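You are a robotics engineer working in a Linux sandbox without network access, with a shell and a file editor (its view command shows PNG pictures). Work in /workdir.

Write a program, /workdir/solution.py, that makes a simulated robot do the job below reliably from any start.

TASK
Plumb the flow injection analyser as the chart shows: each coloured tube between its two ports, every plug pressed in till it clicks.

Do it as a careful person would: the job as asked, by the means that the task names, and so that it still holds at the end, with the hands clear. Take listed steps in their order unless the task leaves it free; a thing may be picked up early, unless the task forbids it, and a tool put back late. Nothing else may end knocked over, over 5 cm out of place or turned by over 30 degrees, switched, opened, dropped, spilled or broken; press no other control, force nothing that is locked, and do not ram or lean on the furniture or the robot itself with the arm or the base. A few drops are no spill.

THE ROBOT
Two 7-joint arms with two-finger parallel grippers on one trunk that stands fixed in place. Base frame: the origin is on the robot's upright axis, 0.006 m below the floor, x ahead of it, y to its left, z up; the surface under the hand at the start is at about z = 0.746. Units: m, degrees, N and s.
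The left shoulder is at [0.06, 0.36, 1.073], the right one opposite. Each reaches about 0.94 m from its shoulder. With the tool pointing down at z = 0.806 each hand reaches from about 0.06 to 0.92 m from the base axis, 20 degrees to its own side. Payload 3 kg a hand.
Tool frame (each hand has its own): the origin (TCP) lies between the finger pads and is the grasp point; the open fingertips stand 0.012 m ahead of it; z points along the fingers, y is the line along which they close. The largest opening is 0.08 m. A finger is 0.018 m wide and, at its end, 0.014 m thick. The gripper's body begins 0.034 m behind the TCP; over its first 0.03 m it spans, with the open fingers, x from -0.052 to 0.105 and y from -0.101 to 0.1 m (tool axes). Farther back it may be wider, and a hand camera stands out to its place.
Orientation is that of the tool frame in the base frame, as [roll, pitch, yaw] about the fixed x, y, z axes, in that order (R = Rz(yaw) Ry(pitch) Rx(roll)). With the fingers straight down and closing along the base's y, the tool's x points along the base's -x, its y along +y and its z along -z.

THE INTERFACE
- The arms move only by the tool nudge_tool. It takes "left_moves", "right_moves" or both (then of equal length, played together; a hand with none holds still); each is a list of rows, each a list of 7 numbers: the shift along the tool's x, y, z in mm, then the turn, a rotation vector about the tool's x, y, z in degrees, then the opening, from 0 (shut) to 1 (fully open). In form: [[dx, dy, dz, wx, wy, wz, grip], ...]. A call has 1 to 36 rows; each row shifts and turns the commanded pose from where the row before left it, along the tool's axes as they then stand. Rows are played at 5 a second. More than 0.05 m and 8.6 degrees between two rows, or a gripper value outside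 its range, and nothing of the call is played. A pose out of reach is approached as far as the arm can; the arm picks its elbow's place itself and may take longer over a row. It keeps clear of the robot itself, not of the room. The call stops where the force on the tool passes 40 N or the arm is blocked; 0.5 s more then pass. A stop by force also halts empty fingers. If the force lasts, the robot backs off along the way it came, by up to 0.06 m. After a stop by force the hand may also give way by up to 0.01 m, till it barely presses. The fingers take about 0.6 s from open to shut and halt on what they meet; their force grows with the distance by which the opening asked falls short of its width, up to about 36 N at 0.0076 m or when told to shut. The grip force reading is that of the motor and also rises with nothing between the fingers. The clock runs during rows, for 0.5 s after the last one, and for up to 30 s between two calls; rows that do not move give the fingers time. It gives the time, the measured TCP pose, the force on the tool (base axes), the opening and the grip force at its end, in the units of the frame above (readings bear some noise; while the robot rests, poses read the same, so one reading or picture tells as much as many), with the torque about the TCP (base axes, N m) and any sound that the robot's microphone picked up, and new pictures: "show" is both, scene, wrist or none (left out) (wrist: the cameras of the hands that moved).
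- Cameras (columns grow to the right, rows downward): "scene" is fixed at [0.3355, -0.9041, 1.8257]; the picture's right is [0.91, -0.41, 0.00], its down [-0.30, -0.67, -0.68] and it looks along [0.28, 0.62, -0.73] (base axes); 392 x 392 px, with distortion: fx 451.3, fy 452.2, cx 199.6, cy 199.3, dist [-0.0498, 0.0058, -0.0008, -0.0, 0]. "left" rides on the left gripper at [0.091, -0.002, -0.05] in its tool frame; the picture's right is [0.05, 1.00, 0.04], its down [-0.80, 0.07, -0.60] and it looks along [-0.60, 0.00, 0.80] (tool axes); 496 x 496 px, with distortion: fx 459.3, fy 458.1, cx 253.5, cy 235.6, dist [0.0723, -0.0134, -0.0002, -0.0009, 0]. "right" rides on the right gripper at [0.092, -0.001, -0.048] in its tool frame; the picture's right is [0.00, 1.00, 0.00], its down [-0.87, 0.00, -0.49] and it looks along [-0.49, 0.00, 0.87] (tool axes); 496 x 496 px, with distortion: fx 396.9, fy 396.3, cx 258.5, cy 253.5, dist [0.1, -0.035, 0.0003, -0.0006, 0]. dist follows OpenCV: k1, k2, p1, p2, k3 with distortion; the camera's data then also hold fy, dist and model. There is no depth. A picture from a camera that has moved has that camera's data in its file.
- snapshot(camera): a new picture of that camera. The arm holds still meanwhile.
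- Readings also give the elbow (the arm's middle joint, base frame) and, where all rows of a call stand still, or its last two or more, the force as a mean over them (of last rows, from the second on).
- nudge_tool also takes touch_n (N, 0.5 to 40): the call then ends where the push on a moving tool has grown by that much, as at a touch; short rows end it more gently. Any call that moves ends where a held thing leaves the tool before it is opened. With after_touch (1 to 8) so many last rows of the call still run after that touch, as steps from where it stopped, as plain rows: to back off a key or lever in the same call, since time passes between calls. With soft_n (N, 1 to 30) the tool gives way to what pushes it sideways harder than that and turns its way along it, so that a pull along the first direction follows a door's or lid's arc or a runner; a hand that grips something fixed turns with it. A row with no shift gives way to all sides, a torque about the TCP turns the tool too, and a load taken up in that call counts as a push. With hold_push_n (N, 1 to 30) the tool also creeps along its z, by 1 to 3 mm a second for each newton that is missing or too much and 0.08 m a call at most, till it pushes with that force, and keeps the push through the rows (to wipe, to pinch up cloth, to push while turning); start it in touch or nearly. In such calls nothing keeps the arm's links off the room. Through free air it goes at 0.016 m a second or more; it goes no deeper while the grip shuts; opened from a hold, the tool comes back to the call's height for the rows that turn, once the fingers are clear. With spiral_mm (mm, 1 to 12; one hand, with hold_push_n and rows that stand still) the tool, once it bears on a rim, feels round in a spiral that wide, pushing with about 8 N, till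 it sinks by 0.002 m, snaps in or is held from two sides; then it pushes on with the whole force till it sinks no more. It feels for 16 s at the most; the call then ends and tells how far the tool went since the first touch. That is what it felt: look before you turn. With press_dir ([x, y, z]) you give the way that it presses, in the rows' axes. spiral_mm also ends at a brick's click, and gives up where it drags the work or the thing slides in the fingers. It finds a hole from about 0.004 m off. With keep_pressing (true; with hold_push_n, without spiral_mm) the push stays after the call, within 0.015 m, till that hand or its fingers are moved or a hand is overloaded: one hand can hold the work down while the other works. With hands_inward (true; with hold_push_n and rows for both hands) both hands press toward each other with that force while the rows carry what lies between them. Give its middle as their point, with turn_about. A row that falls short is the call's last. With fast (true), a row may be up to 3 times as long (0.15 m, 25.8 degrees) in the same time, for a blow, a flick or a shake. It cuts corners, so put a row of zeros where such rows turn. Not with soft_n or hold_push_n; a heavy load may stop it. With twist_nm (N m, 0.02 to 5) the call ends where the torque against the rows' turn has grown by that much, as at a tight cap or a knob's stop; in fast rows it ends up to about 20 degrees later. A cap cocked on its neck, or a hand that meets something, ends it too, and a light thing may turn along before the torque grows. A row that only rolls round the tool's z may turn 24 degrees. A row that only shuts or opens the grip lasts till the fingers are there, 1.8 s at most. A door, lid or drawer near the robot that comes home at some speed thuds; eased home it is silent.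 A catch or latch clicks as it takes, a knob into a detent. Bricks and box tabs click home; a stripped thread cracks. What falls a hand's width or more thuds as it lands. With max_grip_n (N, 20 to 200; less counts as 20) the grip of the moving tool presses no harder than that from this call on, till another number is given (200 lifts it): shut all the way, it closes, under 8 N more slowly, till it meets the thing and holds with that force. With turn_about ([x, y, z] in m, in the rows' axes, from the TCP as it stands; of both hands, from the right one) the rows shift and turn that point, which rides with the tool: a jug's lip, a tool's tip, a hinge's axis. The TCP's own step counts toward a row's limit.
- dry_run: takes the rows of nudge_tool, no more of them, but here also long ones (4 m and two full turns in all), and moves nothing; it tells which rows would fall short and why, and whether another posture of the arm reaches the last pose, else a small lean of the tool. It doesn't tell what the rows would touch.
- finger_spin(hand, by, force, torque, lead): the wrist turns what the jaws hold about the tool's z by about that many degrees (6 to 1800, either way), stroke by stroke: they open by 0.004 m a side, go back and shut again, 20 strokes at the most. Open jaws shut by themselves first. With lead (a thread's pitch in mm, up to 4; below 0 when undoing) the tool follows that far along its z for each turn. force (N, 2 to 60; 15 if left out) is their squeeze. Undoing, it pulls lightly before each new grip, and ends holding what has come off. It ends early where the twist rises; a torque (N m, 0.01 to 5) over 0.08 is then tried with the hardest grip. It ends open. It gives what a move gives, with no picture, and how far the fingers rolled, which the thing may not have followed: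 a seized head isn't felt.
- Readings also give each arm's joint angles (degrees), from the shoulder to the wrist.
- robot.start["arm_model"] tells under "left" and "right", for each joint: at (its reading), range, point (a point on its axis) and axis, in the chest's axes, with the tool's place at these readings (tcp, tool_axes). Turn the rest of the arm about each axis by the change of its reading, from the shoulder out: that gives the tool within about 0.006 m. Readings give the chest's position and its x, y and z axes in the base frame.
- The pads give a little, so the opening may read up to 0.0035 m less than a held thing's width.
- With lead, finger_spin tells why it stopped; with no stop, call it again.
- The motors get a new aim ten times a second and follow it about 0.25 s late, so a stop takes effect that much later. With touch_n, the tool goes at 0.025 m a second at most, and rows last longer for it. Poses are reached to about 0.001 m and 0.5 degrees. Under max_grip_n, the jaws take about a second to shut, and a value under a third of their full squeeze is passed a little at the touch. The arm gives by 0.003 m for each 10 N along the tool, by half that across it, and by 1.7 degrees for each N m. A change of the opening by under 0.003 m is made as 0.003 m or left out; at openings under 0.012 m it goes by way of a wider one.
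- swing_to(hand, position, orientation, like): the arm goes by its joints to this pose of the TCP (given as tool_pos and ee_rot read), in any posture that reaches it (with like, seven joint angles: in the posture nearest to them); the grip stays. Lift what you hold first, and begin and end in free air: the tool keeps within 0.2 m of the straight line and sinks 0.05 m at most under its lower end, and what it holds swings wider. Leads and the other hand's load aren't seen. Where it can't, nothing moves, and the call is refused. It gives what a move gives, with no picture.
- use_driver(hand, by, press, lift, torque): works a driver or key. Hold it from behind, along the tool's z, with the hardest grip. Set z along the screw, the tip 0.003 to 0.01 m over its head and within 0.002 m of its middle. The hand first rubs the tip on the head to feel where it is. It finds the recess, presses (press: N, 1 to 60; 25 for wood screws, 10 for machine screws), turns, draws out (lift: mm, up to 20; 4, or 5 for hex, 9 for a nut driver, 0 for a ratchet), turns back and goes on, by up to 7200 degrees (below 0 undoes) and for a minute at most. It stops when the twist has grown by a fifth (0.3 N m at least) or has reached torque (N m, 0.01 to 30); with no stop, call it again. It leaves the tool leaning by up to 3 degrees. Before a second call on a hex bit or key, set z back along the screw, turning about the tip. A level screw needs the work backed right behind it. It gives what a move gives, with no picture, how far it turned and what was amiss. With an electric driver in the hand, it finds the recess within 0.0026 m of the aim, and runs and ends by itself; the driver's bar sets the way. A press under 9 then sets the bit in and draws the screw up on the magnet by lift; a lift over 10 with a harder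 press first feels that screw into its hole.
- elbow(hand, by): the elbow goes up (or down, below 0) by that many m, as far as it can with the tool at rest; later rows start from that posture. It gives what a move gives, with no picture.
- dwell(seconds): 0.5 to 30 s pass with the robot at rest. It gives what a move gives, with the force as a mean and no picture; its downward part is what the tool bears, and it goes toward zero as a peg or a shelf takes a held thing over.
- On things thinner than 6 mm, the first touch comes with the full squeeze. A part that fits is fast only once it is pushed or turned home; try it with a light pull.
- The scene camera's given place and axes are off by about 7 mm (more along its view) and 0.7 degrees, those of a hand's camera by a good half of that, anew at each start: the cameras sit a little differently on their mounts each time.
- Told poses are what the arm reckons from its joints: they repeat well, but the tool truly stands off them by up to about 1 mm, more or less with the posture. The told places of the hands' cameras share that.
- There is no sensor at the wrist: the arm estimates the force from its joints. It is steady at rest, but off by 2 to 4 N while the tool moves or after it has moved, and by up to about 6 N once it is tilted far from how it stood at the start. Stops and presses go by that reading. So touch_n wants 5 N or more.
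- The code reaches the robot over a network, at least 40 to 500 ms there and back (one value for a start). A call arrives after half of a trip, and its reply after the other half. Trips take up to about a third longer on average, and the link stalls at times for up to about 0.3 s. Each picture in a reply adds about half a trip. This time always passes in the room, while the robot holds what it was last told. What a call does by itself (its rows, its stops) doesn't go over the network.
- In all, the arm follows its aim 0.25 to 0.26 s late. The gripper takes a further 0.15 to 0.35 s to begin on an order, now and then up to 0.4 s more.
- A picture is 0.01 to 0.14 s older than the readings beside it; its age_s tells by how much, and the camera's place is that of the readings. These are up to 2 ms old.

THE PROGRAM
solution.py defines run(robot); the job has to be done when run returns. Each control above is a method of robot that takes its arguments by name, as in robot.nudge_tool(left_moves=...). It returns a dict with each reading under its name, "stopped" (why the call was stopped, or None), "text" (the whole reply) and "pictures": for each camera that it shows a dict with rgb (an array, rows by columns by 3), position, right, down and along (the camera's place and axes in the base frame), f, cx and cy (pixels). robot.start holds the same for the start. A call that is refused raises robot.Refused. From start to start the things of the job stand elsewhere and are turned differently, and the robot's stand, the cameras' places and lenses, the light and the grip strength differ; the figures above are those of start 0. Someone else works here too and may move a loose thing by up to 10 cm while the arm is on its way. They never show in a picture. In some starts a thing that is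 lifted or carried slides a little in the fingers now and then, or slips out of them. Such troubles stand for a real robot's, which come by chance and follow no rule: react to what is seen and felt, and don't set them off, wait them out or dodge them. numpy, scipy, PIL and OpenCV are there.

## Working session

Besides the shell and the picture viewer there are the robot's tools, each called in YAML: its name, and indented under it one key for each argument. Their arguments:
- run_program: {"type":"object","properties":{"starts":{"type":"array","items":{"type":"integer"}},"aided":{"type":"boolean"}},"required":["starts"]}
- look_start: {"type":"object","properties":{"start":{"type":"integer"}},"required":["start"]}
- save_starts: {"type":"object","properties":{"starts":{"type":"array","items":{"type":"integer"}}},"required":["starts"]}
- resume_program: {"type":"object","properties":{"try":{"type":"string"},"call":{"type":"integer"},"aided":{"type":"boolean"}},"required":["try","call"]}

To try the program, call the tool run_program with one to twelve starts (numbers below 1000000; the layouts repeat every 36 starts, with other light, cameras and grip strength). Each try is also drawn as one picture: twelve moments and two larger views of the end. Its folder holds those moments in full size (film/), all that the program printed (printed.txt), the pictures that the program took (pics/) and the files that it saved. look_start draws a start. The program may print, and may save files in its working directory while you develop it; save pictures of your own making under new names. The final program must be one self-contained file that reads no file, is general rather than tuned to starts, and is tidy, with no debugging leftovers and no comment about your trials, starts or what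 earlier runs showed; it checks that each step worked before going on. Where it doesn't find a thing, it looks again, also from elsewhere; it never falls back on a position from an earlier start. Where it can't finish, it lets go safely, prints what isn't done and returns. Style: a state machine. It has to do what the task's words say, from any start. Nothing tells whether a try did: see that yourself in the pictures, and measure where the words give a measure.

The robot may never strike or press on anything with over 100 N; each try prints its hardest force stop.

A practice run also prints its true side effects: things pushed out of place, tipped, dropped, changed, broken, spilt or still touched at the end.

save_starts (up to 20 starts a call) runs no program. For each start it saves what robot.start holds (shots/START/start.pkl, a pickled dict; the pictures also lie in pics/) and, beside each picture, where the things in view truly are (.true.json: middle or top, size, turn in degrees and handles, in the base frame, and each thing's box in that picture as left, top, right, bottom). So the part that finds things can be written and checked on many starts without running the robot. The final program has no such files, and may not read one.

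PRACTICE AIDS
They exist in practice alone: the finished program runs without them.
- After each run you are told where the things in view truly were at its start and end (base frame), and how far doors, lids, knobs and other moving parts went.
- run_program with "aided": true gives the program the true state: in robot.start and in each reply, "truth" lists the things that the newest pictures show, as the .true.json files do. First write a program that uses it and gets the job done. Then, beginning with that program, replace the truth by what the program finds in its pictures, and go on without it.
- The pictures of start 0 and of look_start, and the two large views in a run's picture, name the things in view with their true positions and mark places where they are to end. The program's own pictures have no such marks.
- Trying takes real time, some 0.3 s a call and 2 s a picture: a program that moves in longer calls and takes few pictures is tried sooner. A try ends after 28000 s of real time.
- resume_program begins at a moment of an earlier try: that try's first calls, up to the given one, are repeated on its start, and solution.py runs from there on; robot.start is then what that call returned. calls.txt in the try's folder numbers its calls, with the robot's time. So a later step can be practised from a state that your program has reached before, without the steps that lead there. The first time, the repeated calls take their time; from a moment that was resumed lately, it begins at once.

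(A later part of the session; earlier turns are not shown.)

```bash
cd /workdir && cat src/d_plug.py src/e_kin.py src/f_body.py
```

```text
# ---------------------------------------------------------------- plugs

# A plug's frame sits in the middle of its body, with z toward the tip.
BODY_RADIUS, BODY_HALF = 0.00675, 0.011
TIP_RADIUS, TIP_LENGTH = 0.0021, 0.009

Fit = namedtuple("Fit", "plug score scores")
SURE = 0.42  # the score from which a fit is believed
UNSEEN = 0.25  # the score of a mark that a fit has moved out of sight
LYING, NEARBY, SWUNG = (0.0005, 0.0015, 0.0015, 3, 8), (0.003, 0.003, 0.003, 15, 15), (0.005, 0.005, 0.004, 8, 8)
WORK_AREA = np.array([(0.2, -0.75), (0.97, 0.75)])


def outline_marks():
    """Marks on a plug's outline: place along it, radius, angle round it, and which end (0: a side)."""
    tip = BODY_HALF + TIP_LENGTH
    marks = [(t, BODY_RADIUS, a, 0) for t in np.linspace(-0.85, 0.85, 8) * BODY_HALF for a in (0, 180)]
    marks += [(end * (BODY_HALF - 0.0001), BODY_RADIUS - 0.0002, a, end)
              for end in (-1, 1) for a in (20, 36, 50, 63, 117, 130, 144, 160)]
    marks += [(tip - t, TIP_RADIUS, a, 0) for t in (0.0015, 0.003, 0.006) for a in (0, 180)]
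    marks += [(tip - 0.0002, TIP_RADIUS - 0.0004, a, 1) for a in (35, 70, 90, 110, 145)]
    return np.array(marks).T


MARKS = outline_marks()
ON_TIP = MARKS[1] <= TIP_RADIUS
FRONT_RIM = (MARKS[3] == 1) & ~ON_TIP


class Witness:
    """Judges by one view how well a plug of one colour fits at given poses."""

    def __init__(self, view, palette, colour, scale):
        self.view, self.scale, self.black = view, scale, colour == "black"
        self.rgb = rgb = cv2.GaussianBlur(view.rgb.astype(np.float32), (0, 0), 0.7)
        like = palette.likeness(rgb, colour, np.median(rgb))
        self.image = np.dstack([like, np.log(rgb + 12.0)])

    def blobs(self, distance):
        """A picture that is bright where there is a patch of the colour as thick as a plug this far away."""
        size = BODY_RADIUS * self.view.focal[0] / distance
        like = self.image[..., 0]
        return cv2.GaussianBlur(like, (0, 0), 0.7 * size) - cv2.GaussianBlur(like, (0, 0), 2.2 * size)

    def outline(self, middles, axes, marks=MARKS):
        """For each pose, the marks' places and their outward directions across the line of sight."""
        along, radius, angle, end = marks[:, :, None]
        axes = axes[:, None]
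        cores = middles[:, None] + axes * along * self.scale
        sight = unit(cores - self.view.eye.p)
        facing = (sight * axes).sum(-1, keepdims=True)
        side, away, ahead = unit(np.cross(axes, sight)), unit(sight - facing * axes), unit(axes - facing * sight)
        cos, sin = np.cos(np.radians(angle)), np.sin(np.radians(angle)) * end
        places = cores + radius * self.scale * (cos * side - sin * np.sign(facing) * away)
        return places, unit(cos * (np.abs(facing) + 0.05) * side + sin * ahead)

    def weights(self, middle, axis):
        """Which marks can be judged: those in the picture and neither behind a hand nor behind the plug."""
        places, outward = (part[0] for part in self.outline(middle[None], axis[None]))
        eye, face = self.view.eye.p, middle + BODY_HALF * self.scale * axis
        seen = self.view.shows(places, 3.0)
        if (face - eye) @ axis > 0:
            on_face = eye + (places - eye) * ((face - eye) @ axis / ((places - eye) @ axis))[:, None]
            seen &= ~ON_TIP | (norm(on_face - face) > BODY_RADIUS * self.scale + 0.001)
        for body in self.view.bodies:
            seen &= ~body.hides(eye, places - 0.001 * outward)
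            if self.black:
                seen &= ON_TIP | ~body.hides(eye, eye + 1.5 * (places + 0.001 * outward - eye), PADS)
        return seen.astype(float)

    def across(self, places, outward, blur, rim=0.0, on_tip=ON_TIP):
        """The likeness inside and outside each mark, and how brightness and tint change across it."""
        blur = max(blur, 1.3 * norm(places[0, 0] - self.view.eye.p) / self.view.focal[0])
        inner, outer = (self.view.sample(places + outward * np.where(on_tip, way * min(blur, 0.0016), by)[:, None],
                                         self.image) for way, by in ((-1, -blur - rim), (1, blur)))
        change = outer[..., 1:] - inner[..., 1:]
        contrast = change.mean(-1)
        return inner, outer, contrast, 2 * norm(change - contrast[..., None])

    def judge(self, middles, axes, blur):
        """For each pose and mark, how much the picture changes across the outline as it should."""
        inner, outer, contrast, tint = self.across(*self.outline(middles, axes), blur)
        body = inner[..., 0] - outer[..., 0]
        tip = (1 - inner[..., 0]) * np.maximum(np.tanh(np.abs(contrast) / 0.35), outer[..., 0])
        if self.black:
            body = np.tanh((np.maximum(contrast, -0.5 * contrast) + tint) / 0.35) * (0.3 + 0.7 * inner[..., 0])
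            light = inner[..., 1:].mean(-1)
            paler = np.clip((light - light[:, ~ON_TIP].mean(1, keepdims=True) - 0.15) / 0.45, 0, 1)
            tip = paler * np.tanh(np.abs(contrast) / 0.25) * 1.3 - 0.3
        return np.where(ON_TIP, tip, body)

    def pixels(self, plug):
        return self.view.project(self.outline(plug.p[None], plug.R[None, :, 2])[0][0])

    def edges(self, plug, reach):
        """For each mark, the picture's edge within `reach` pixels: its place, its normal and its weight."""
        places, outward = (part[0] for part in self.outline(plug.p[None], plug.R[None, :, 2]))
        pixels = self.view.project(places)
        normals = unit(self.view.project(places + 0.0005 * outward) - pixels)
        offsets = np.arange(-60, 61) / 10
        lines = np.clip(pixels[:, None] + offsets[:, None] * normals[:, None], -10, 2000).astype(np.float32)
        profiles = cv2.remap(self.rgb, lines[..., 0], lines[..., 1], cv2.INTER_CUBIC, borderMode=cv2.BORDER_REPLICATE)
        slopes = norm(ndimage.gaussian_filter1d(profiles, 3, axis=1, order=1)) * 10
        crests = slopes * (slopes == ndimage.maximum_filter1d(slopes, 9, axis=1))
        crests = crests / (crests + 8) * np.exp(-(offsets / reach) ** 2)
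        weights = crests.max(1) * self.weights(plug.p, plug.R[:, 2])
        return pixels + offsets[crests.argmax(1), None] * normals, normals, weights


class AirWitness(Witness):
    """For a hanging plug, whose gloss mirrors the floor: the colour may end at the front face's near rim."""

    def judge(self, middles, axes, blur):
        if self.black:
            return super().judge(middles, axes, blur)

        def body(inner, outer, contrast, tint):
            edge = np.tanh((np.maximum(contrast, -0.5 * contrast) + tint) / 0.35)
            return 0.7 * inner[..., 0] + 0.3 * edge * np.tanh(4 * inner[..., 0]) - 1.1 * outer[..., 0]

        inner, outer, contrast, tint = self.across(*self.outline(middles, axes), blur, 0.0005)
        tip = (1 - inner[..., 0]) * np.maximum(np.tanh((np.abs(contrast) + tint) / 0.25), 0.8 * outer[..., 0])
        scores = np.where(ON_TIP, tip, body(inner, outer, contrast, tint))
        near_rim, inward = self.outline(middles, axes, MARKS[:, FRONT_RIM] * np.c_[[1, 1, -1, 1]])
        mirrored = body(*self.across(near_rim, -inward, blur, 0.0005, ON_TIP[FRONT_RIM]))
        scores[:, FRONT_RIM] = np.maximum(scores[:, FRONT_RIM], 0.9 * mirrored)
        return scores


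def fit_plug(witnesses, guess, spread, seeds=1):
    """The plug's pose that suits the views best, searched round a guess.

    `spread` tells how unsure the guess is: along its x, y and z, and in its lean toward x and y.
    Where the views disagree a little, as the arms do, the first one is trusted.
    """
    rng = np.random.default_rng(0)
    spread = np.array([*spread[:3], *np.radians(spread[3:]), 0.0007])
    grain = np.array([1, 1, 1, 1 / BODY_HALF, 1 / BODY_HALF, 1]) / spread
    sights = [guess.p - witness.view.eye.p for witness in witnesses]
    slacks = unit(np.cross(sights[0], sights))
    expected = max(sum(witness.weights(guess.p, guess.R[:, 2]).sum() for witness in witnesses), 15.0)

    def poses(u):
        by = np.atleast_2d(u) * spread
        return guess.out(by[:, :3]), unit(np.column_stack([by[:, 3:5], np.ones(len(by))])) @ guess.R.T, by[:, 5:]

    def judge(u, about, blur):
        (middle,), (axis,), _ = poses(about)
        middles, axes, loose = poses(u)
        weights = [witness.weights(middle, axis) for witness in witnesses]
        sums = np.array([witness.judge(middles + loose * slack, axes, blur) @ weight
                         for witness, slack, weight in zip(witnesses, slacks, weights)])
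        counts = np.sum(weights, axis=1)
        hidden = max(expected - counts.sum(), 0.0)
        doubt = (0.004 * u * u + np.maximum(np.abs(u) - 3.5, 0) ** 2).sum(-1)
        return (sums.sum(0) + UNSEEN * hidden) / (counts.sum() + hidden) - doubt, sums / np.maximum(counts, 10)[:, None]

    def refine(mean):
        cover = np.diag(np.minimum(0.003 * grain, 1.0) ** 2)
        for blur in np.geomspace(0.003, 0.0001, 16):
            u = rng.multivariate_normal(mean, cover, 160)
            best = u[np.argsort(judge(u, mean, blur)[0])[-20:]]
            cover = 0.3 * cover + 0.8 * (best - mean).T @ (best - mean) / len(best)
            mean = best.mean(0)
        (score,), scores = judge(mean, mean, 0.0008)
        (middle,), (axis,), _ = poses(mean)
        return Fit(Pose(middle, frame(axis, guess.R[:, 0])), float(score), scores[:, 0])

    starts = [np.zeros(6)]
    if seeds > 1:
        u = rng.normal(size=(1500 * seeds, 6)) * [1, 1, 1, 0.6, 0.6, 0]
        u = u[np.argsort(-judge(u, starts[0], 0.004)[0])]
        while len(starts) < seeds and len(u):
            starts.append(u[0])
            u = u[norm((u - u[0]) / grain) > 0.01]
    return max(map(refine, starts), key=lambda fit: fit.score)


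def sharpen(witnesses, plug, slack):
    """Sets a roughly fitted plug on the pictures' edges; the later views may be off by about `slack`."""
    def posed(x):
        return Pose(plug.out(0.002 * x[:3]), frame(plug.R @ [0.1 * x[3], 0.1 * x[4], 1.0], plug.R[:, 0]))

    def misses(x):
        out = [x]
        for later, witness, (pixels, normals, weights) in zip(range(len(edges)), witnesses, edges):
            seen = witness.pixels(posed(x).shifted(slack * x[5:8] * bool(later)))
            out.append((((seen - pixels) * normals).sum(1) + 0.2 * x[8 + later]) * weights / 0.4)
        return np.concatenate(out)

    x = np.zeros(8 + len(witnesses))
    for reach in (4.0, 2.5, 1.5):
        edges = [witness.edges(posed(x), reach) for witness in witnesses]
        x = least_squares(misses, x, loss="cauchy", f_scale=reach / 1.5, max_nfev=20).x
    return posed(x)


def locate(witnesses, guess, spreads, slack):
    """Fits a plug closely round a guess; if that fits badly, farther round it."""
    fit = fit_plug(witnesses, guess, spreads[0])
    if fit.score < 0.6:
        fit = max(fit, fit_plug(witnesses, guess, spreads[1], 4), key=lambda other: other.score + 0.14 * (other is fit))
    return fit._replace(plug=sharpen(witnesses, fit.plug, slack))


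def find_lying(witness, panel, screens, decoys):
    """The plugs of the witness's colour that lie on the table or on the panel, the surest first.

    Places behind the screens and near the decoys are passed over.
    """
    view, scale = witness.view, witness.scale
    spots = peaks(witness.blobs(view.eye.p[2] - panel.table), 0.18, 11)
    if not len(spots):
        return []
    low, high = (view.onto(spots[:, ::-1], z + BODY_RADIUS * scale) for z in (panel.table, panel.z))
    places = np.where(panel.covers(high)[:, None], high, low)
    usable = np.all((places[:, :2] > WORK_AREA[0]) & (places[:, :2] < WORK_AREA[1]), axis=1)
    usable &= cdist(places, np.reshape(decoys, (-1, 3))).min(1, initial=1.0) > 0.05
    for body in (*view.bodies, *screens):
        usable &= ~body.hides(view.eye.p, places)
    shifts = level_grid((-0.008, 0.009), (-0.008, 0.009), 0.0, 0.002).reshape(-1, 3)
    shifts, axes = map(np.array, zip(*itertools.product(shifts, map(heading, range(0, 360, 12)))))
    guesses = []
    for place in places[usable]:
        scores = witness.judge(place + shifts, axes, 0.002).mean(1)
        guesses.append((scores.max(), place + shifts[scores.argmax()], axes[scores.argmax()]))
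    found = []
    for _, place, axis in sorted(guesses, key=lambda guess: -guess[0])[:5]:
        fit = max((fit_plug([witness], Pose(place, frame(way * axis, UP)), LYING) for way in (1, -1)),
                  key=lambda fit: fit.score + 0.005 * len(trace_tube(witness, fit.plug, 0.05)))
        tube = len(trace_tube(witness, fit.plug, 0.1))
        if fit.score > SURE and tube > 1 and all(norm(fit.plug.p - known.plug.p) > 0.01 for known in found):
            found.append(fit._replace(score=fit.score + 0.015 * tube))
    found.sort(key=lambda fit: -fit.score)
    return [fit for fit in found if norm(fit.plug.p - found[0].plug.p) < 0.23 and fit.score > found[0].score - 0.3][:2]


def find_hanging(witnesses, holder):
    """The plug, lying any way, that these views show in the air under the holder's fingers; or None."""
    rng = np.random.default_rng(0)
    layers = [level_grid((-0.12, 0.12), (-0.12, 0.12), z, 0.004) for z in np.arange(-0.27, -0.03, 0.004)]
    grid = holder + np.array(layers)
    flat = grid.reshape(len(grid), -1, 3)
    likely = np.min([witness.view.sample(flat, witness.blobs(norm(holder - 0.16 * UP - witness.view.eye.p)))
                     * witness.view.shows(flat) for witness in witnesses], axis=0).reshape(grid.shape[:3])
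    likely *= norm(grid - holder) > 0.06
    guesses = []
    for spot in sorted(map(tuple, peaks(likely, 0.1, 5)), key=lambda spot: -likely[spot])[:20]:
        places, axes = grid[spot] + 0.003 * rng.normal(size=(2500, 3)), unit(rng.normal(size=(2500, 3)) - 0.5 * UP)
        scores = sum(witness.judge(places, axes, 0.0025).mean(1) for witness in witnesses)
        guesses.append((scores.max(), places[scores.argmax()], axes[scores.argmax()]))
    fits = [fit_plug(witnesses, Pose(place, frame(way * axis, EX)), NEARBY)
            for _, place, axis in sorted(guesses, key=lambda guess: -guess[0])[:4] for way in (1, -1)]
    fits = [fit for fit in fits if fit.score > SURE and norm(fit.plug.p - holder) > 0.05]
    return max(fits, key=lambda fit: fit.score - 3 * fit.plug.backed(-0.02).p[2], default=None)


def find_crossing(witnesses, port, plug):
    """The level direction in which to push away a tube that these views show between port and plug; or None."""
    disc = level_grid((-0.009, 0.01), (-0.009, 0.01), 0.0, 0.001)
    heights = np.arange(0.0015, max(plug.p[2] - BODY_HALF - port[2], 0.005), 0.001)
    space = port + disc[norm(disc) < BODY_RADIUS + 0.002] + np.outer(heights, UP)[:, None]
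    filled = np.all([witness.view.sample(space, witness.image)[..., 0] * witness.view.shows(space) > 0.5
                     for witness in witnesses], axis=0)
    if filled.sum() < 15:
        return None
    offsets = (space[filled] - port)[:, :2]
    across = np.linalg.eigh(np.cov(offsets.T))[1][:, 0]
    return bearing(across * np.copysign(1, across @ offsets.mean(0)))


def trace_tube(witness, plug, length):
    """Poses along the lying tube from this plug on, 5 mm apart, as far as it shows."""
    place, way = plug.backed(BODY_HALF + 0.006).p, bearing(-plug.R[:, 2])
    lowest = plug.p[2] - BODY_RADIUS + 0.0018
    ahead = np.array([0.003, 0.006, 0.009, 0.012])[:, None]
    poses = []
    while 0.005 * len(poses) < length:
        ways = way + np.arange(-36, 37, 3)
        lines = place + ahead * np.array([heading(way) for way in ways])[:, None]
        seen = witness.view.sample(lines, witness.image)[..., 0].mean(1)
        seen -= seen.min()
        if seen.max() < 0.1 or not witness.view.shows(lines).all():
            break
        way = np.average(ways, weights=seen ** 4)
        place = place + 0.005 * heading(way) - UP * min(0.0007, place[2] - lowest)
        poses.append(Pose(place, frame(-heading(way), UP)))
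    return poses


# ---------------------------------------------------------------- arms

UPRIGHT_ELBOW = 8.0  # the third joint's angle in the posture that all plans assume


class Chain:
    """One arm's kinematics, to foresee which poses it reaches and how it stands there."""

    def __init__(self, model, chest, side, camera):
        self.side, self.camera = side, camera
        self.home = np.radians(model["at"])
        self.low, self.high = np.radians(model["range"]).T
        self.points = chest.out(model["point"])
        self.axes = unit(np.array(model["axis"]) @ chest.R.T)
        self.cross = np.array([np.cross(np.eye(3), axis) for axis in self.axes])
        self.tool = Pose(chest.out(model["tcp"]), frame(*np.array(model["tool_axes"])[::-2] @ chest.R.T))

    def forward(self, joints):
        """The tool's pose, and a point and the direction of each joint's axis."""
        by = (joints - self.home)[:, None, None]
        turns = np.eye(3) + np.sin(by) * self.cross + (1 - np.cos(by)) * self.cross @ self.cross
        R, shift = np.eye(3), np.zeros(3)
        points, axes = np.empty((7, 3)), np.empty((7, 3))
        for i in range(7):
            points[i], axes[i] = R @ self.points[i] + shift, R @ self.axes[i]
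            R = R @ turns[i]
            shift = points[i] - R @ self.points[i]
        return Pose(R @ self.tool.p + shift, R @ self.tool.R), points, axes

    def solve(self, pose, joints, tidy=False):
        """The nearest joints for this pose, as the robot picks them; None if it is out of reach."""
        for done in range(20):
            tool, points, axes = self.forward(joints)
            spin = pose.R @ tool.R.T
            miss = np.concatenate([pose.p - tool.p, 0.15 * (spin - spin.T)[[2, 0, 1], [1, 2, 0]]])
            if done and norm(miss) < 0.001:
                return joints if np.trace(spin) > 2 else None
            J = np.vstack([np.cross(axes, tool.p - points).T, 0.3 * axes.T])
            inverse = J.T @ np.linalg.inv(J @ J.T + 1e-4 * np.eye(6))
            drift = (0.5 + tidy) * (np.clip(joints, self.low + 0.15, self.high - 0.15) - joints)
            drift[2] += tidy * (np.radians(UPRIGHT_ELBOW) - joints[2])
            step = inverse @ miss + (drift - inverse @ J @ drift) * (done < 1)
            joints = np.clip(joints + step / max(1.0, np.abs(step).max() / 0.4), self.low, self.high)
        return None

    def reach(self, pose):
        """The joints for this pose with the elbow upright, or None."""
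        joints = self.home
        for stop in self.way(self.tool, pose, (0.25, 0.5, 0.7, 0.9, 1.0, 1.0)):
            if joints is not None:
                joints = self.solve(stop, joints, tidy=True)
        return joints

    def ease(self, joints):
        """Degrees left to the nearest limit; a stretched or swung elbow and a straight wrist count too."""
        room = np.degrees(np.minimum(joints - self.low, self.high - joints)).min()
        swing, elbow, wrist = np.degrees(joints[[2, 3, 5]])
        return float(min(room, 60.0 - abs(swing), elbow - 36.0, wrist))

    def yaw(self, pose):
        """The yaw that is left once the tool is swung upright, within the wrist's range."""
        z = pose.R[:, 2]
        upright = turn(np.cross(z, -UP), angle_between(z, -UP))
        forearm = pose.backed(0.24).p - self.points[0] - 0.35 * UP
        middle = bearing(forearm)
        middle += wrap(bearing(upright @ forearm) - middle) - self.side * 45.0
        return middle + wrap(bearing(-upright @ pose.R[:, 0]) - middle)

    def way(self, a, b, parts):
        """Poses at these parts of the way from a to b; the wrist goes round the way that it can."""
        parts = np.reshape(parts, (-1, 1))
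        z = unit(a.R[:, 2] + (b.R[:, 2] - a.R[:, 2]) * parts)
        yaws = self.yaw(a) * (1 - parts) + self.yaw(b) * parts
        swings = Rotation.from_rotvec(unit(np.cross(-UP, z)) * np.arccos(np.clip(-z[:, 2:], -1, 1)))
        axes = (swings * Rotation.from_rotvec(UP * yaws, degrees=True)).as_matrix() @ fingers_down(0)
        return list(map(Pose, a.p + (b.p - a.p) * parts, axes))


# ---------------------------------------------------------------- solids

FAR_APART = 0.03


def box_edges(low, high, step=0.009):
    """Points along the twelve edges of a box."""
    points = []
    for axis in range(3):
        count = int((high[axis] - low[axis]) / step) + 2
        lines = [np.linspace(low[i], high[i], count if i == axis else 2) for i in range(3)]
        points += itertools.product(*lines)
    return np.array(points)


class Body:
    """A solid made of boxes (low and high corners in its own frame) and of balls (place, radius)."""

    def __init__(self, pose, boxes=(), balls=(), edges=()):
        self.pose = pose
        self.boxes = np.array(boxes, float).reshape(-1, 2, 3)
        self.balls = np.array(balls, float).reshape(-1, 4)
        edges = pose.out(np.reshape(edges, (-1, 3)))
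        self.hull = np.vstack([np.column_stack([edges, np.zeros(len(edges))]), self.balls])
        places, radii = self.hull[:, :3], self.hull[:, 3:]
        self.low, self.high = (places - radii).min(0, initial=9.0), (places + radii).max(0, initial=-9.0)

    @classmethod
    def block(cls, pose, low, high):
        return cls(pose, [(low, high)], edges=box_edges(low, high, 0.015))

    def clearance(self, balls):
        """How far the nearest of these balls stays from this body, up to FAR_APART."""
        reach = balls[:, 3:] + FAR_APART
        balls = balls[np.all((balls[:, :3] + reach > self.low) & (balls[:, :3] - reach < self.high), axis=1)]
        gaps = cdist(balls[:, :3], self.balls[:, :3]) - self.balls[:, 3]
        local = self.pose.into(balls[:, :3])[:, None]
        beyond = np.maximum(self.boxes[:, 0] - local, local - self.boxes[:, 1])
        gaps = np.hstack([gaps, norm(np.maximum(beyond, 0)) + np.minimum(beyond.max(-1), 0)])
        return float((gaps - balls[:, 3:]).min(initial=FAR_APART))

    def gap(self, other):
        if max(*(self.low - other.high), *(other.low - self.high)) > FAR_APART:
            return FAR_APART
        return min(self.clearance(other.hull), other.clearance(self.hull))

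    def hides(self, eye, points, which=slice(None)):
        """Whether one of the boxes lies between the eye and each point."""
        eye = self.pose.into(eye)
        rays = (self.pose.into(points) - eye)[:, None, None]
        hits = (self.boxes[which] - eye) / np.where(np.abs(rays) < 1e-9, 1e-9, rays)
        enters, leaves = hits.min(2).max(-1), hits.max(2).min(-1)
        return np.any((enters < leaves) & (enters > 0.1) & (enters < 1.0), axis=1)


PADS = slice(0, 2)
FULL_OPENING, FINGERTIP = 0.08, 0.012


@functools.lru_cache(None)
def hand_shape(opening_mm, camera_mm, fingers):
    """The hand's boxes in the tool frame, and points along their edges."""
    pad = opening_mm / 2 + 0.6
    boxes = np.array([
        [(-9, pad, -9), (9, pad + 14, 12)], [(-9, -pad - 14, -9), (9, -pad, 12)],
        [(-10, pad + 4, -19), (10, pad + 21, -9)], [(-10, -pad - 21, -19), (10, -pad - 4, -9)],
        [(-10, pad + 4, -34), (10, pad + 26, -19)], [(-10, -pad - 26, -34), (10, -pad - 4, -19)],
        [(-24, -105, -100), (24, 105, -34)],  # palm
        [(-55, -19, -90), (-24, 19, -47)],  # cable box
        np.add(camera_mm, [(-21, -21, -44), (22, 21, 3)]),  # camera
        [(20, -9, -103), (80, 9, -64)],  # its bracket
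        [(-32, -100, -162), (32, 100, -113)],  # grip on the wrist
    ])[0 if fingers else 6:] / 1000
    return boxes, np.vstack([box_edges(*box) for box in boxes])


def arm_body(chain, joints, tool, opening, fingers=True):
    """The hand at this pose, with its wrist and arm as strings of balls."""
    _, at, axes = chain.forward(joints)
    aside = -axes[5]
    strings = [
        (tool.backed(0.125).p, tool.backed(0.24).p, 0.05, 5),
        (at[6], at[5], 0.064, 3),
        (at[5], at[5] + 0.075 * aside, 0.064, 3),
        (at[5] + 0.085 * aside, at[5] + 0.5 * (at[3] - at[5]) + 0.03 * aside, 0.055, 5),
        (at[5] + 0.5 * (at[3] - at[5]), at[3], 0.085, 4),
        (at[3], at[0], 0.12, 4),
    ]
    balls = [(*place, radius) for a, b, radius, count in strings for place in np.linspace(a, b, count)]
    boxes, edges = hand_shape(round(1000 * opening), tuple(1000 * chain.camera.p), fingers)
    return Body(tool, boxes, balls, edges)
```

```bash
cd /workdir && cat src/g_rig.py src/h_plan.py
```

```text
# ---------------------------------------------------------------- the robot


class Setback(Exception):
    """A step did not go as planned; the state machine takes stock and goes on."""


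FAST, STEADY, SLOW, CREEP = 0.04, 0.018, 0.008, 0.001  # metres a row
SHUT, AJAR, WIDE = 0.0, 0.021, 0.03  # openings round a plug
TURN_A_ROW, ROWS_A_CALL = 8.0, 36
DRIFT = np.radians(12)  # how far a joint may stray from the planned posture

# Where the hands are, and how their arms stand there.
Stance = namedtuple("Stance", "poses joints")


class Rig:
    """The robot's readings and moves. Every move is first checked against the room and the other arm."""

    def __init__(self, robot):
        self.robot = robot
        self.reply = start = robot.start
        chest = Pose(np.array(start["chest position"]), np.array(start["chest axes"]).T)
        self.fixes = {hand: np.zeros(6) for hand in HANDS}
        self.chains = {}
        for hand in HANDS:
            camera = self.pose(hand).inverse().then(View(start["pictures"][hand], hand, self.fixes[hand]).eye)
            self.chains[hand] = Chain(start["arm_model"][hand], chest, SIDE[hand], camera)
        self.asked = {hand: min(self.width(hand), FULL_OPENING) for hand in HANDS}
        self.floor, self.room = TABLE_GUESS, {}
        self.clicks = self.pops = 0
        self.chance, self.whim = np.random.default_rng(0), 0.0

    # ------------------------------------------------------------ readings

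    def call(self, control, **arguments):
        try:
            self.reply = getattr(self.robot, control)(**arguments)
        except self.robot.Refused as refusal:
            raise Setback(f"refused: {refusal}") from refusal
        sounds = [line for line in self.reply["text"].splitlines() if line.startswith("heard")]
        self.clicks += any("snap" in line or "click" in line for line in sounds)
        self.pops += any("pop" in line for line in sounds)
        return self.reply["stopped"]

    def pose(self, hand):
        axes = Rotation.from_euler("xyz", self.reply[f"{hand}_ee_rot"], degrees=True).as_matrix()
        return Pose(np.array(self.reply[f"{hand}_tool_pos"], float), axes)

    def joints(self, hand):
        return np.radians(self.reply[f"{hand}_joint angles"])

    def stance(self):
        return Stance(*({hand: reading(hand) for hand in HANDS} for reading in (self.pose, self.joints)))

    def width(self, hand):
        return float(self.reply[f"{hand}_width"])

    def force(self, hand):
        return np.array(self.reply[f"{hand}_ft_force"], float)

    def look(self, hand):
        bodies = [arm_body(self.chains[each], self.joints(each), self.pose(each), self.width(each)) for each in HANDS]
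        return View(self.robot.snapshot(camera=hand)["pictures"][hand], hand, self.fixes[hand], bodies)

    def aimed(self, hand, target, yaw, lean, distance):
        """The tool's pose from which its camera looks at the target, leaning this far from plumb."""
        camera = self.chains[hand].camera
        R = fingers_down(yaw, lean - angle_between(camera.R[:, 2], UP))
        return Pose(np.asarray(target) - R @ (camera.p + distance * camera.R[:, 2]), R)

    # ------------------------------------------------------------ foresight

    def body(self, hand, pose, joints):
        return arm_body(self.chains[hand], joints, pose, max(self.width(hand), self.asked[hand]))

    def gaps(self, bodies, moving):
        """The gaps between the arms, and from the moving ones to the table and each thing in the room."""
        gaps = [bodies["left"].gap(bodies["right"])] if len(bodies) == 2 else []
        for hand in moving:
            gaps.append(bodies[hand].low[2] - self.floor + 0.004)
            gaps += [bodies[hand].gap(thing) for thing in self.room.values()]
        return np.array(gaps)

    def strain(self, poses, opening=AJAR, fingers=True):
        """How awkward it is to hold one hand or both at these poses; infinite if it can't be done."""
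        cost, bodies = 0.0, {}
        for hand, pose in poses.items():
            chain = self.chains[hand]
            joints = chain.reach(pose)
            if joints is None or chain.ease(joints) < 5:
                return np.inf
            cost += (max(0.0, 24 - chain.ease(joints)) / 10) ** 3
            bodies[hand] = arm_body(chain, joints, pose, opening, fingers)
        gaps = self.gaps(bodies, poses)
        if gaps.min() < 0.003:
            return np.inf
        gaps[0] -= 0.008 * (len(poses) == 2)
        return cost + float(np.sum((np.maximum(0.011 - gaps, 0) / 0.008) ** 2))

    def cheapest(self, options, strain):
        """The (cost, option) with the least sum of its own cost and its strain; (inf, None) if none works.

        After a setback some whim is added to the costs, so that a step is not tried twice in the same way.
        """
        best = (np.inf, None)
        options = [(cost + self.whim * self.chance.random(), option) for cost, option in options]
        for cost, option in sorted(options, key=lambda pair: pair[0]):
            if cost >= best[0] - 0.2:
                break
            best = min(best, (cost + strain(option), option), key=lambda pair: pair[0])
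        return best

    def paths(self, poses, goals, pace):
        """Each moving hand's pose at every row on the straight way to its goal."""
        rows = 1.0
        for hand, goal in goals.items():
            way = self.chains[hand].way(poses[hand], goal, np.linspace(0, 1, 17))
            turning = 16 * max(norm(a.step_to(b)[3:]) for a, b in zip(way, way[1:]))
            rows = max(rows, norm(goal.p - poses[hand].p) / pace, turning / TURN_A_ROW)
        # Speeding up over four rows, one period of a hanging tube, leaves it without swing.
        speed = np.convolve(np.ones(int(np.ceil(rows))), np.ones(4 if pace > SLOW else 1))
        parts = np.cumsum([0, *speed]) / speed.sum()
        return {hand: self.chains[hand].way(poses[hand], goal, parts) for hand, goal in goals.items()}

    def foresee(self, stance, goals, pace, allowed=None):
        """The stance after a straight move; None unless it keeps its margin, or as much of it as its ends do."""
        paths = self.paths(stance.poses, goals, pace)
        stances = [stance]
        for row in list(zip(*paths.values()))[1:]:
            poses, joints = map(dict, stances[-1])
            for hand, pose in zip(paths, row):
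                chain = self.chains[hand]
                solved = chain.solve(pose, joints[hand])
                if solved is None or np.abs(solved - joints[hand]).max() > 0.5:
                    return None
                if chain.ease(solved) < min(0.0, chain.ease(stance.joints[hand]) - 3.0):
                    return None
                poses[hand], joints[hand] = pose, solved
            if allowed and not allowed(poses):
                return None
            stances.append(Stance(poses, joints))

        def gaps(at):
            return self.gaps({hand: self.body(hand, at.poses[hand], at.joints[hand]) for hand in HANDS}, goals)

        first, last = gaps(stance), gaps(stances[-1])
        least = np.minimum(np.clip(last, 0.0, pace / 2), first) - 0.0015
        return stances[-1] if all(last >= least) and all(all(gaps(at) >= least) for at in stances[1:-1]) else None

    def settled(self, stance):
        """The same poses, with those elbows upright again that have strayed and have room to come back."""
        bodies = {hand: self.body(hand, stance.poses[hand], stance.joints[hand]) for hand in HANDS}
        joints = dict(stance.joints)
        for hand, pose in stance.poses.items():
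            upright = self.chains[hand].reach(pose)
            if upright is not None and np.abs(upright - joints[hand]).max() > DRIFT:
                tidied = {**bodies, hand: self.body(hand, pose, upright)}
                if all(self.gaps(tidied, [hand]) > np.minimum(self.gaps(bodies, [hand]) - 0.002, 0.005)):
                    bodies, joints[hand] = tidied, upright
        return Stance(stance.poses, joints)

    def varied(self, via, ends, size):
        """A random stop near this one: shifted by about `size`, and turned part way to an end or upright."""
        stop, common = {}, self.chance.normal(size=3)
        for hand, pose in via.items():
            chain = self.chains[hand]
            shift = size * (0.6 * common + self.chance.random() * (self.chance.normal(size=3) + SIDE[hand] * EY))
            others = [*(end[hand] for end in ends), Pose(pose.p, fingers_down(chain.yaw(pose)))]
            pose, = chain.way(pose, others[self.chance.integers(3)], min(1.0, 12 * size * self.chance.random()))
            stop[hand] = pose.shifted(shift).at_height(via[hand].p[2] + 0.6 * abs(shift[2]))
        return stop

    def find_way(self, vias, goals, allowed):
        """Stops near these vias through which the hands get to their goals."""
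        for least in (0.0, 0.02, 0.04, 0.06, 0.09, 0.12):
            stance, stops = self.stance(), []
            for via in vias:
                for size in least + np.linspace(0, 0.1, 20):
                    stop = self.varied(via, (stance.poses, goals), size)
                    there = self.foresee(stance, stop, FAST, allowed)
                    there = there and self.settled(there)
                    if there and via is not vias[-1]:
                        stance, stops = there, [*stops, stop]
                        break
                    if there and self.foresee(there, goals, FAST, allowed):
                        return [*stops, stop, goals]
        raise Setback("no clear way")

    # ------------------------------------------------------------ moves

    def play(self, steps, **options):
        """Sends each hand's steps as rows; gives why they were stopped, if they were."""
        moves = {f"{hand}_moves": [[*map(float, step), self.asked[hand] / FULL_OPENING] for step in rows]
                 for hand, rows in steps.items()}
        for first in range(0, max(map(len, moves.values())), ROWS_A_CALL):
            part = {name: rows[first:first + ROWS_A_CALL] for name, rows in moves.items()}
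            stopped = self.call("nudge_tool", **part, **options)
            if stopped:
                return stopped
        return None

    def jaws(self, hand, opening):
        self.asked[hand] = opening
        self.play({hand: [np.zeros(6)]})

    def shift(self, hand, by, pace, **options):
        """A short, straight and unchecked move, for work in contact."""
        count = max(1, round(norm(by) / pace))
        pose = self.pose(hand)
        return self.play({hand: [pose.step_to(pose.shifted(by / count))] * count}, **options)

    def follow(self, goals, pace, **options):
        paths = self.paths(self.stance().poses, goals, pace)
        stopped = self.play({hand: [a.step_to(b) for a, b in zip(path, path[1:])] for hand, path in paths.items()},
                            **options)
        if stopped:
            raise Setback(stopped)
        if any(norm(self.pose(hand).p - goal.p) > 0.015 for hand, goal in goals.items()):
            raise Setback("an arm fell short")

    def settle(self):
        """Brings strayed elbows back, in swings so short that the tools stay in place."""
        for hand, upright in self.settled(self.stance()).joints.items():
            pose, joints = self.pose(hand), self.joints(hand)
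            angles = Rotation.from_matrix(pose.R).as_euler("xyz", degrees=True).tolist()
            swings = int(np.ceil(np.abs(upright - joints).max() / (2 * DRIFT)))
            with contextlib.suppress(Setback):
                for like in np.degrees(np.linspace(joints, upright, swings + 1)[1:]):
                    self.call("swing_to", hand=hand, position=pose.p.tolist(), orientation=angles, like=like.tolist())

    def go(self, *choices, pace=STEADY, **options):
        """Moves straight to the first of these goals, each for one hand or both, to which the way is clear."""
        for goals in choices:
            if self.foresee(self.stance(), goals, pace):
                return self.follow(goals, pace, **options)
        raise Setback("no straight way")

    def move(self, hand, pose, pace=SLOW, **options):
        self.go({hand: pose}, pace=pace, **options)

    def travel(self, goals, height=0.0, vias=None, allowed=None):
        """Takes the hands to their goals by any clear way: near these vias, or else at least this high."""
        if vias is None:
            vias = [{hand: poses[hand].at_height(max(poses[hand].p[2], height)) for hand in goals}
                    for poses in (self.stance().poses, goals)]
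        for stop in self.find_way(vias, goals, allowed):
            if any(np.abs(self.pose(hand).step_to(pose)).max() > 3 for hand, pose in stop.items()):
                self.follow(stop, FAST)
            self.settle()


# ---------------------------------------------------------------- the room

BACK_OF_TABLE, BOTTLE_HEIGHT = 0.85, 0.21


def analyser_parts(panel):
    parts = {
        "housing": [(-0.085, -0.18, -0.046), (0.085, 0.18, -0.004)],
        "bar": [(0.085, -0.18, -0.046), (0.145, 0.18, 0.009)],
        "modules": [(0.095, -0.17, 0.0), (0.14, 0.165, 0.036)],
        "pump": [(0.096, 0.12, 0.0), (0.137, 0.161, 0.044)],
    }
    return {name: Body.block(panel.pose, *panel.scale * np.array(box)) for name, box in parts.items()}


def find_standing(view, table, known):
    """A wall in front of the unknown things, such as bottles, that this view shows at the back of the table."""
    grid = level_grid((BACK_OF_TABLE, 1.12), (-0.8, 0.8), table, 0.004)
    broad = np.log(cv2.medianBlur(view.sample(grid).astype(np.uint8), 13) + np.float32(12))
    edges = ndimage.morphological_gradient(broad, (4, 4, 1)).max(-1) > 0.22
    unseen = ~view.shows(grid)
    for body in (*view.bodies, *known):
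        unseen |= body.hides(view.eye.p, grid.reshape(-1, 3)).reshape(unseen.shape)
    edges &= ~ndimage.maximum_filter(unseen, 9)
    patches = ndimage.label(edges)[0]
    edges &= np.bincount(patches.ravel())[patches] > 45
    strips = zip(np.array_split(grid, 80, axis=1), np.array_split(edges, 80, axis=1))
    boxes = [(strip[there].min(0) - [0.012, 0.012, 0], strip[there].max(0) + [0.08, 0.012, BOTTLE_HEIGHT])
             for strip, there in strips if there.any()]
    return Body(Pose(np.zeros(3), np.eye(3)), boxes, edges=boxes)


# ---------------------------------------------------------------- grips and plans

# A grip is the tool's pose in the plug's frame. Its slant tips the tool toward its camera.
Hold = namedtuple("Hold", "kind grip hang")
Seat = namedtuple("Seat", "port yaw slant")
Plan = namedtuple("Plan", "cost fitter helper seats")

SPREAD_APART = 12.0  # the helper's slant over the fitter's, which keeps the two hands apart
RUN_UP = 0.13  # how far behind an offered plug the fitter begins
TUBE_LENGTH = 0.215  # how far a plug hangs under the hand that holds the other
TETHER = 0.15  # how far apart a tube's plugs may be carried


def rear_grip(slant):
    """From behind, in line with the plug."""
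    back = 0.0045 + 0.006 * abs(np.sin(np.radians(slant)))
    return Pose(-back * UP, turn(EY, -slant)).backed(0.0055)


def cross_grip(along, slant, depth=0.006):
    """Across the plug, this far toward its tip, with the camera on the tip's side."""
    return Pose(along * UP, turn(EY, -90 - slant)).backed(depth)


def front_grip(slant, scale):
    return cross_grip(BODY_HALF * scale + 0.002 + 0.003 * np.sin(np.radians(slant)), slant, 0.005)


def slant_of(grip):
    """The slant of a grip across the plug."""
    return float(np.degrees(np.arctan2(-grip.R[2, 2], grip.R[2, 0])))


def outlet(hold):
    """The side, in the tool's axes, on which the tube leaves the fingers."""
    return EX if hold.grip.R[2, 0] < -0.5 else -EX


def levelled(plug):
    return Pose(plug.p, frame(plug.R[:, 2] * [1, 1, 0], UP))


class Planner:
    """Chooses the hands' poses for the steps in which they work together."""

    def __init__(self, rig, panel):
        self.rig, self.panel = rig, panel
        ahead = np.clip(panel.pose.p[0] - 0.18, 0.45, 0.53)
        self.clearing = np.array([ahead, 0.0, panel.table + 0.38])  # free air in front of the analyser

    def seated(self, port, yaw):
        """The pose of a plug that is home in this port."""
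        return Pose(self.panel.port(port) + UP * BODY_HALF * self.panel.scale, fingers_down(yaw))

    def seat(self, fitter, port, facing, coming=None):
        """The best way to stand over a port, with the tube leaving the hand toward `facing`.

        A turn from the yaw `coming` twists the tube, so it costs too.
        """
        options = []
        for off in range(-90, 91, 15):
            yaw = self.rig.chains[fitter].yaw(self.seated(port, facing + off))
            cost = (off / 45) ** 2 + (0.0 if coming is None else abs(yaw - coming) / 150)
            options += [(cost + abs(slant) / 6, Seat(port, yaw, slant)) for slant in (0, 8, -8, 14, -14, 20, -20)]
        return self.rig.cheapest(options, lambda seat: self.rig.strain(
            {fitter: self.seated(port, seat.yaw).then(rear_grip(seat.slant))}))

    def blindness(self, fitter, pressing, watching):
        """The cost of a helper's camera that misses the port, or looks along the same line as the fitter's."""
        chains = self.rig.chains
        own, other = pressing.then(chains[fitter].camera), watching.then(chains[OTHER[fitter]].camera)
        port = pressing.p - 0.02 * UP
        in_line = np.cos(np.radians(bearing(own.p - port) - bearing(other.p - port))) ** 6
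        seen = other.into([port, port + 0.04 * UP])
        return 1.5 * in_line + 10 * max(0.0, np.abs(seen[:, :2] / seen[:, 2:]).max() - 0.42)

    def meeting(self, fitter, helper_grip, slant, port=None, pressing=None):
        """The best (plug, helper) poses for a handover: in the clearing, or beside the tube's first port.

        With `pressing`, the helper also waits and watches there while the fitter stands at that pose.
        """
        helper, side = OTHER[fitter], SIDE[fitter]
        options = []
        for off, tilt, roll in itertools.product((0, -20, 20, -40), (58, 48, 68), (20, 0, 35)):
            yaw = side * (90 + off)
            place = self.clearing if port is None else self.panel.port(port) - 0.1 * heading(yaw) + 0.125 * UP
            plug = Pose(place, fingers_down(yaw, -tilt - slant))
            waiting = plug.turned(UP, -side * roll).then(helper_grip)
            cost = abs(off) / 40 + abs(tilt - 58) / 20 + abs(roll - 20) / 40
            options.append((cost + (self.blindness(fitter, pressing, waiting) if pressing else 0.0), (plug, waiting)))

        def strain(option):
            plug, waiting = option
            taking = plug.then(rear_grip(slant))
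            cost = self.rig.strain({fitter: taking, helper: waiting}, fingers=False)
            if cost < np.inf:
                cost += 0.3 * self.rig.strain({fitter: taking.backed(RUN_UP)})
            if pressing and cost < np.inf:
                cost += max(self.rig.strain({fitter: pressing.shifted(UP * lift), helper: waiting})
                            for lift in (0.01, 0.07, 0.13))
            return cost

        return self.rig.cheapest(options, strain)

    def lookout(self, fitter, pressing):
        """The best pose from which the free helper watches the fitter press."""
        rig, helper = self.rig, OTHER[fitter]
        options = []
        for off, lean, distance in itertools.product(range(-60, 21, 20), (76, 66, 56), (0.21, 0.25, 0.3, 0.36)):
            pose = rig.aimed(helper, pressing.p + 0.04 * UP, SIDE[fitter] * (90 + off), lean, distance)
            cost = abs(off + 20) / 80 + (76 - lean) / 15 + 15 * (distance - 0.21)
            options.append((cost + self.blindness(fitter, pressing, pose), pose))
        return rig.cheapest(options, lambda pose: max(
            rig.strain({fitter: pressing.shifted([0, -0.012 * SIDE[fitter], lift]), helper: pose})
            for lift in (0.02, 0.11)))

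    def link(self, fitter, ports):
        """The best plan for this hand to fit a tube between these ports."""
        best, side = Plan(np.inf, fitter, OTHER[fitter], None), SIDE[fitter]
        for one, two in (ports, ports[::-1]):
            places = np.array([self.panel.port(one), self.panel.port(two)])
            if norm(places[:, :2] - self.rig.chains[fitter].points[0, :2]).max() > 0.86:
                continue
            cost_one, first = self.seat(fitter, one, -75 * side)
            cost_two, second = self.seat(fitter, two, bearing(places[0] - places[1]), 90 * side)
            if cost_one + cost_two < best.cost:
                grip = front_grip(max(second.slant, 0) + SPREAD_APART, self.panel.scale)
                pressing = self.seated(one, first.yaw).then(rear_grip(first.slant))
                cost = cost_one + cost_two + self.meeting(fitter, grip, second.slant, one, pressing)[0]
                best = min(best, best._replace(cost=cost, seats=(first, second)), key=lambda plan: plan.cost)
        return best
```

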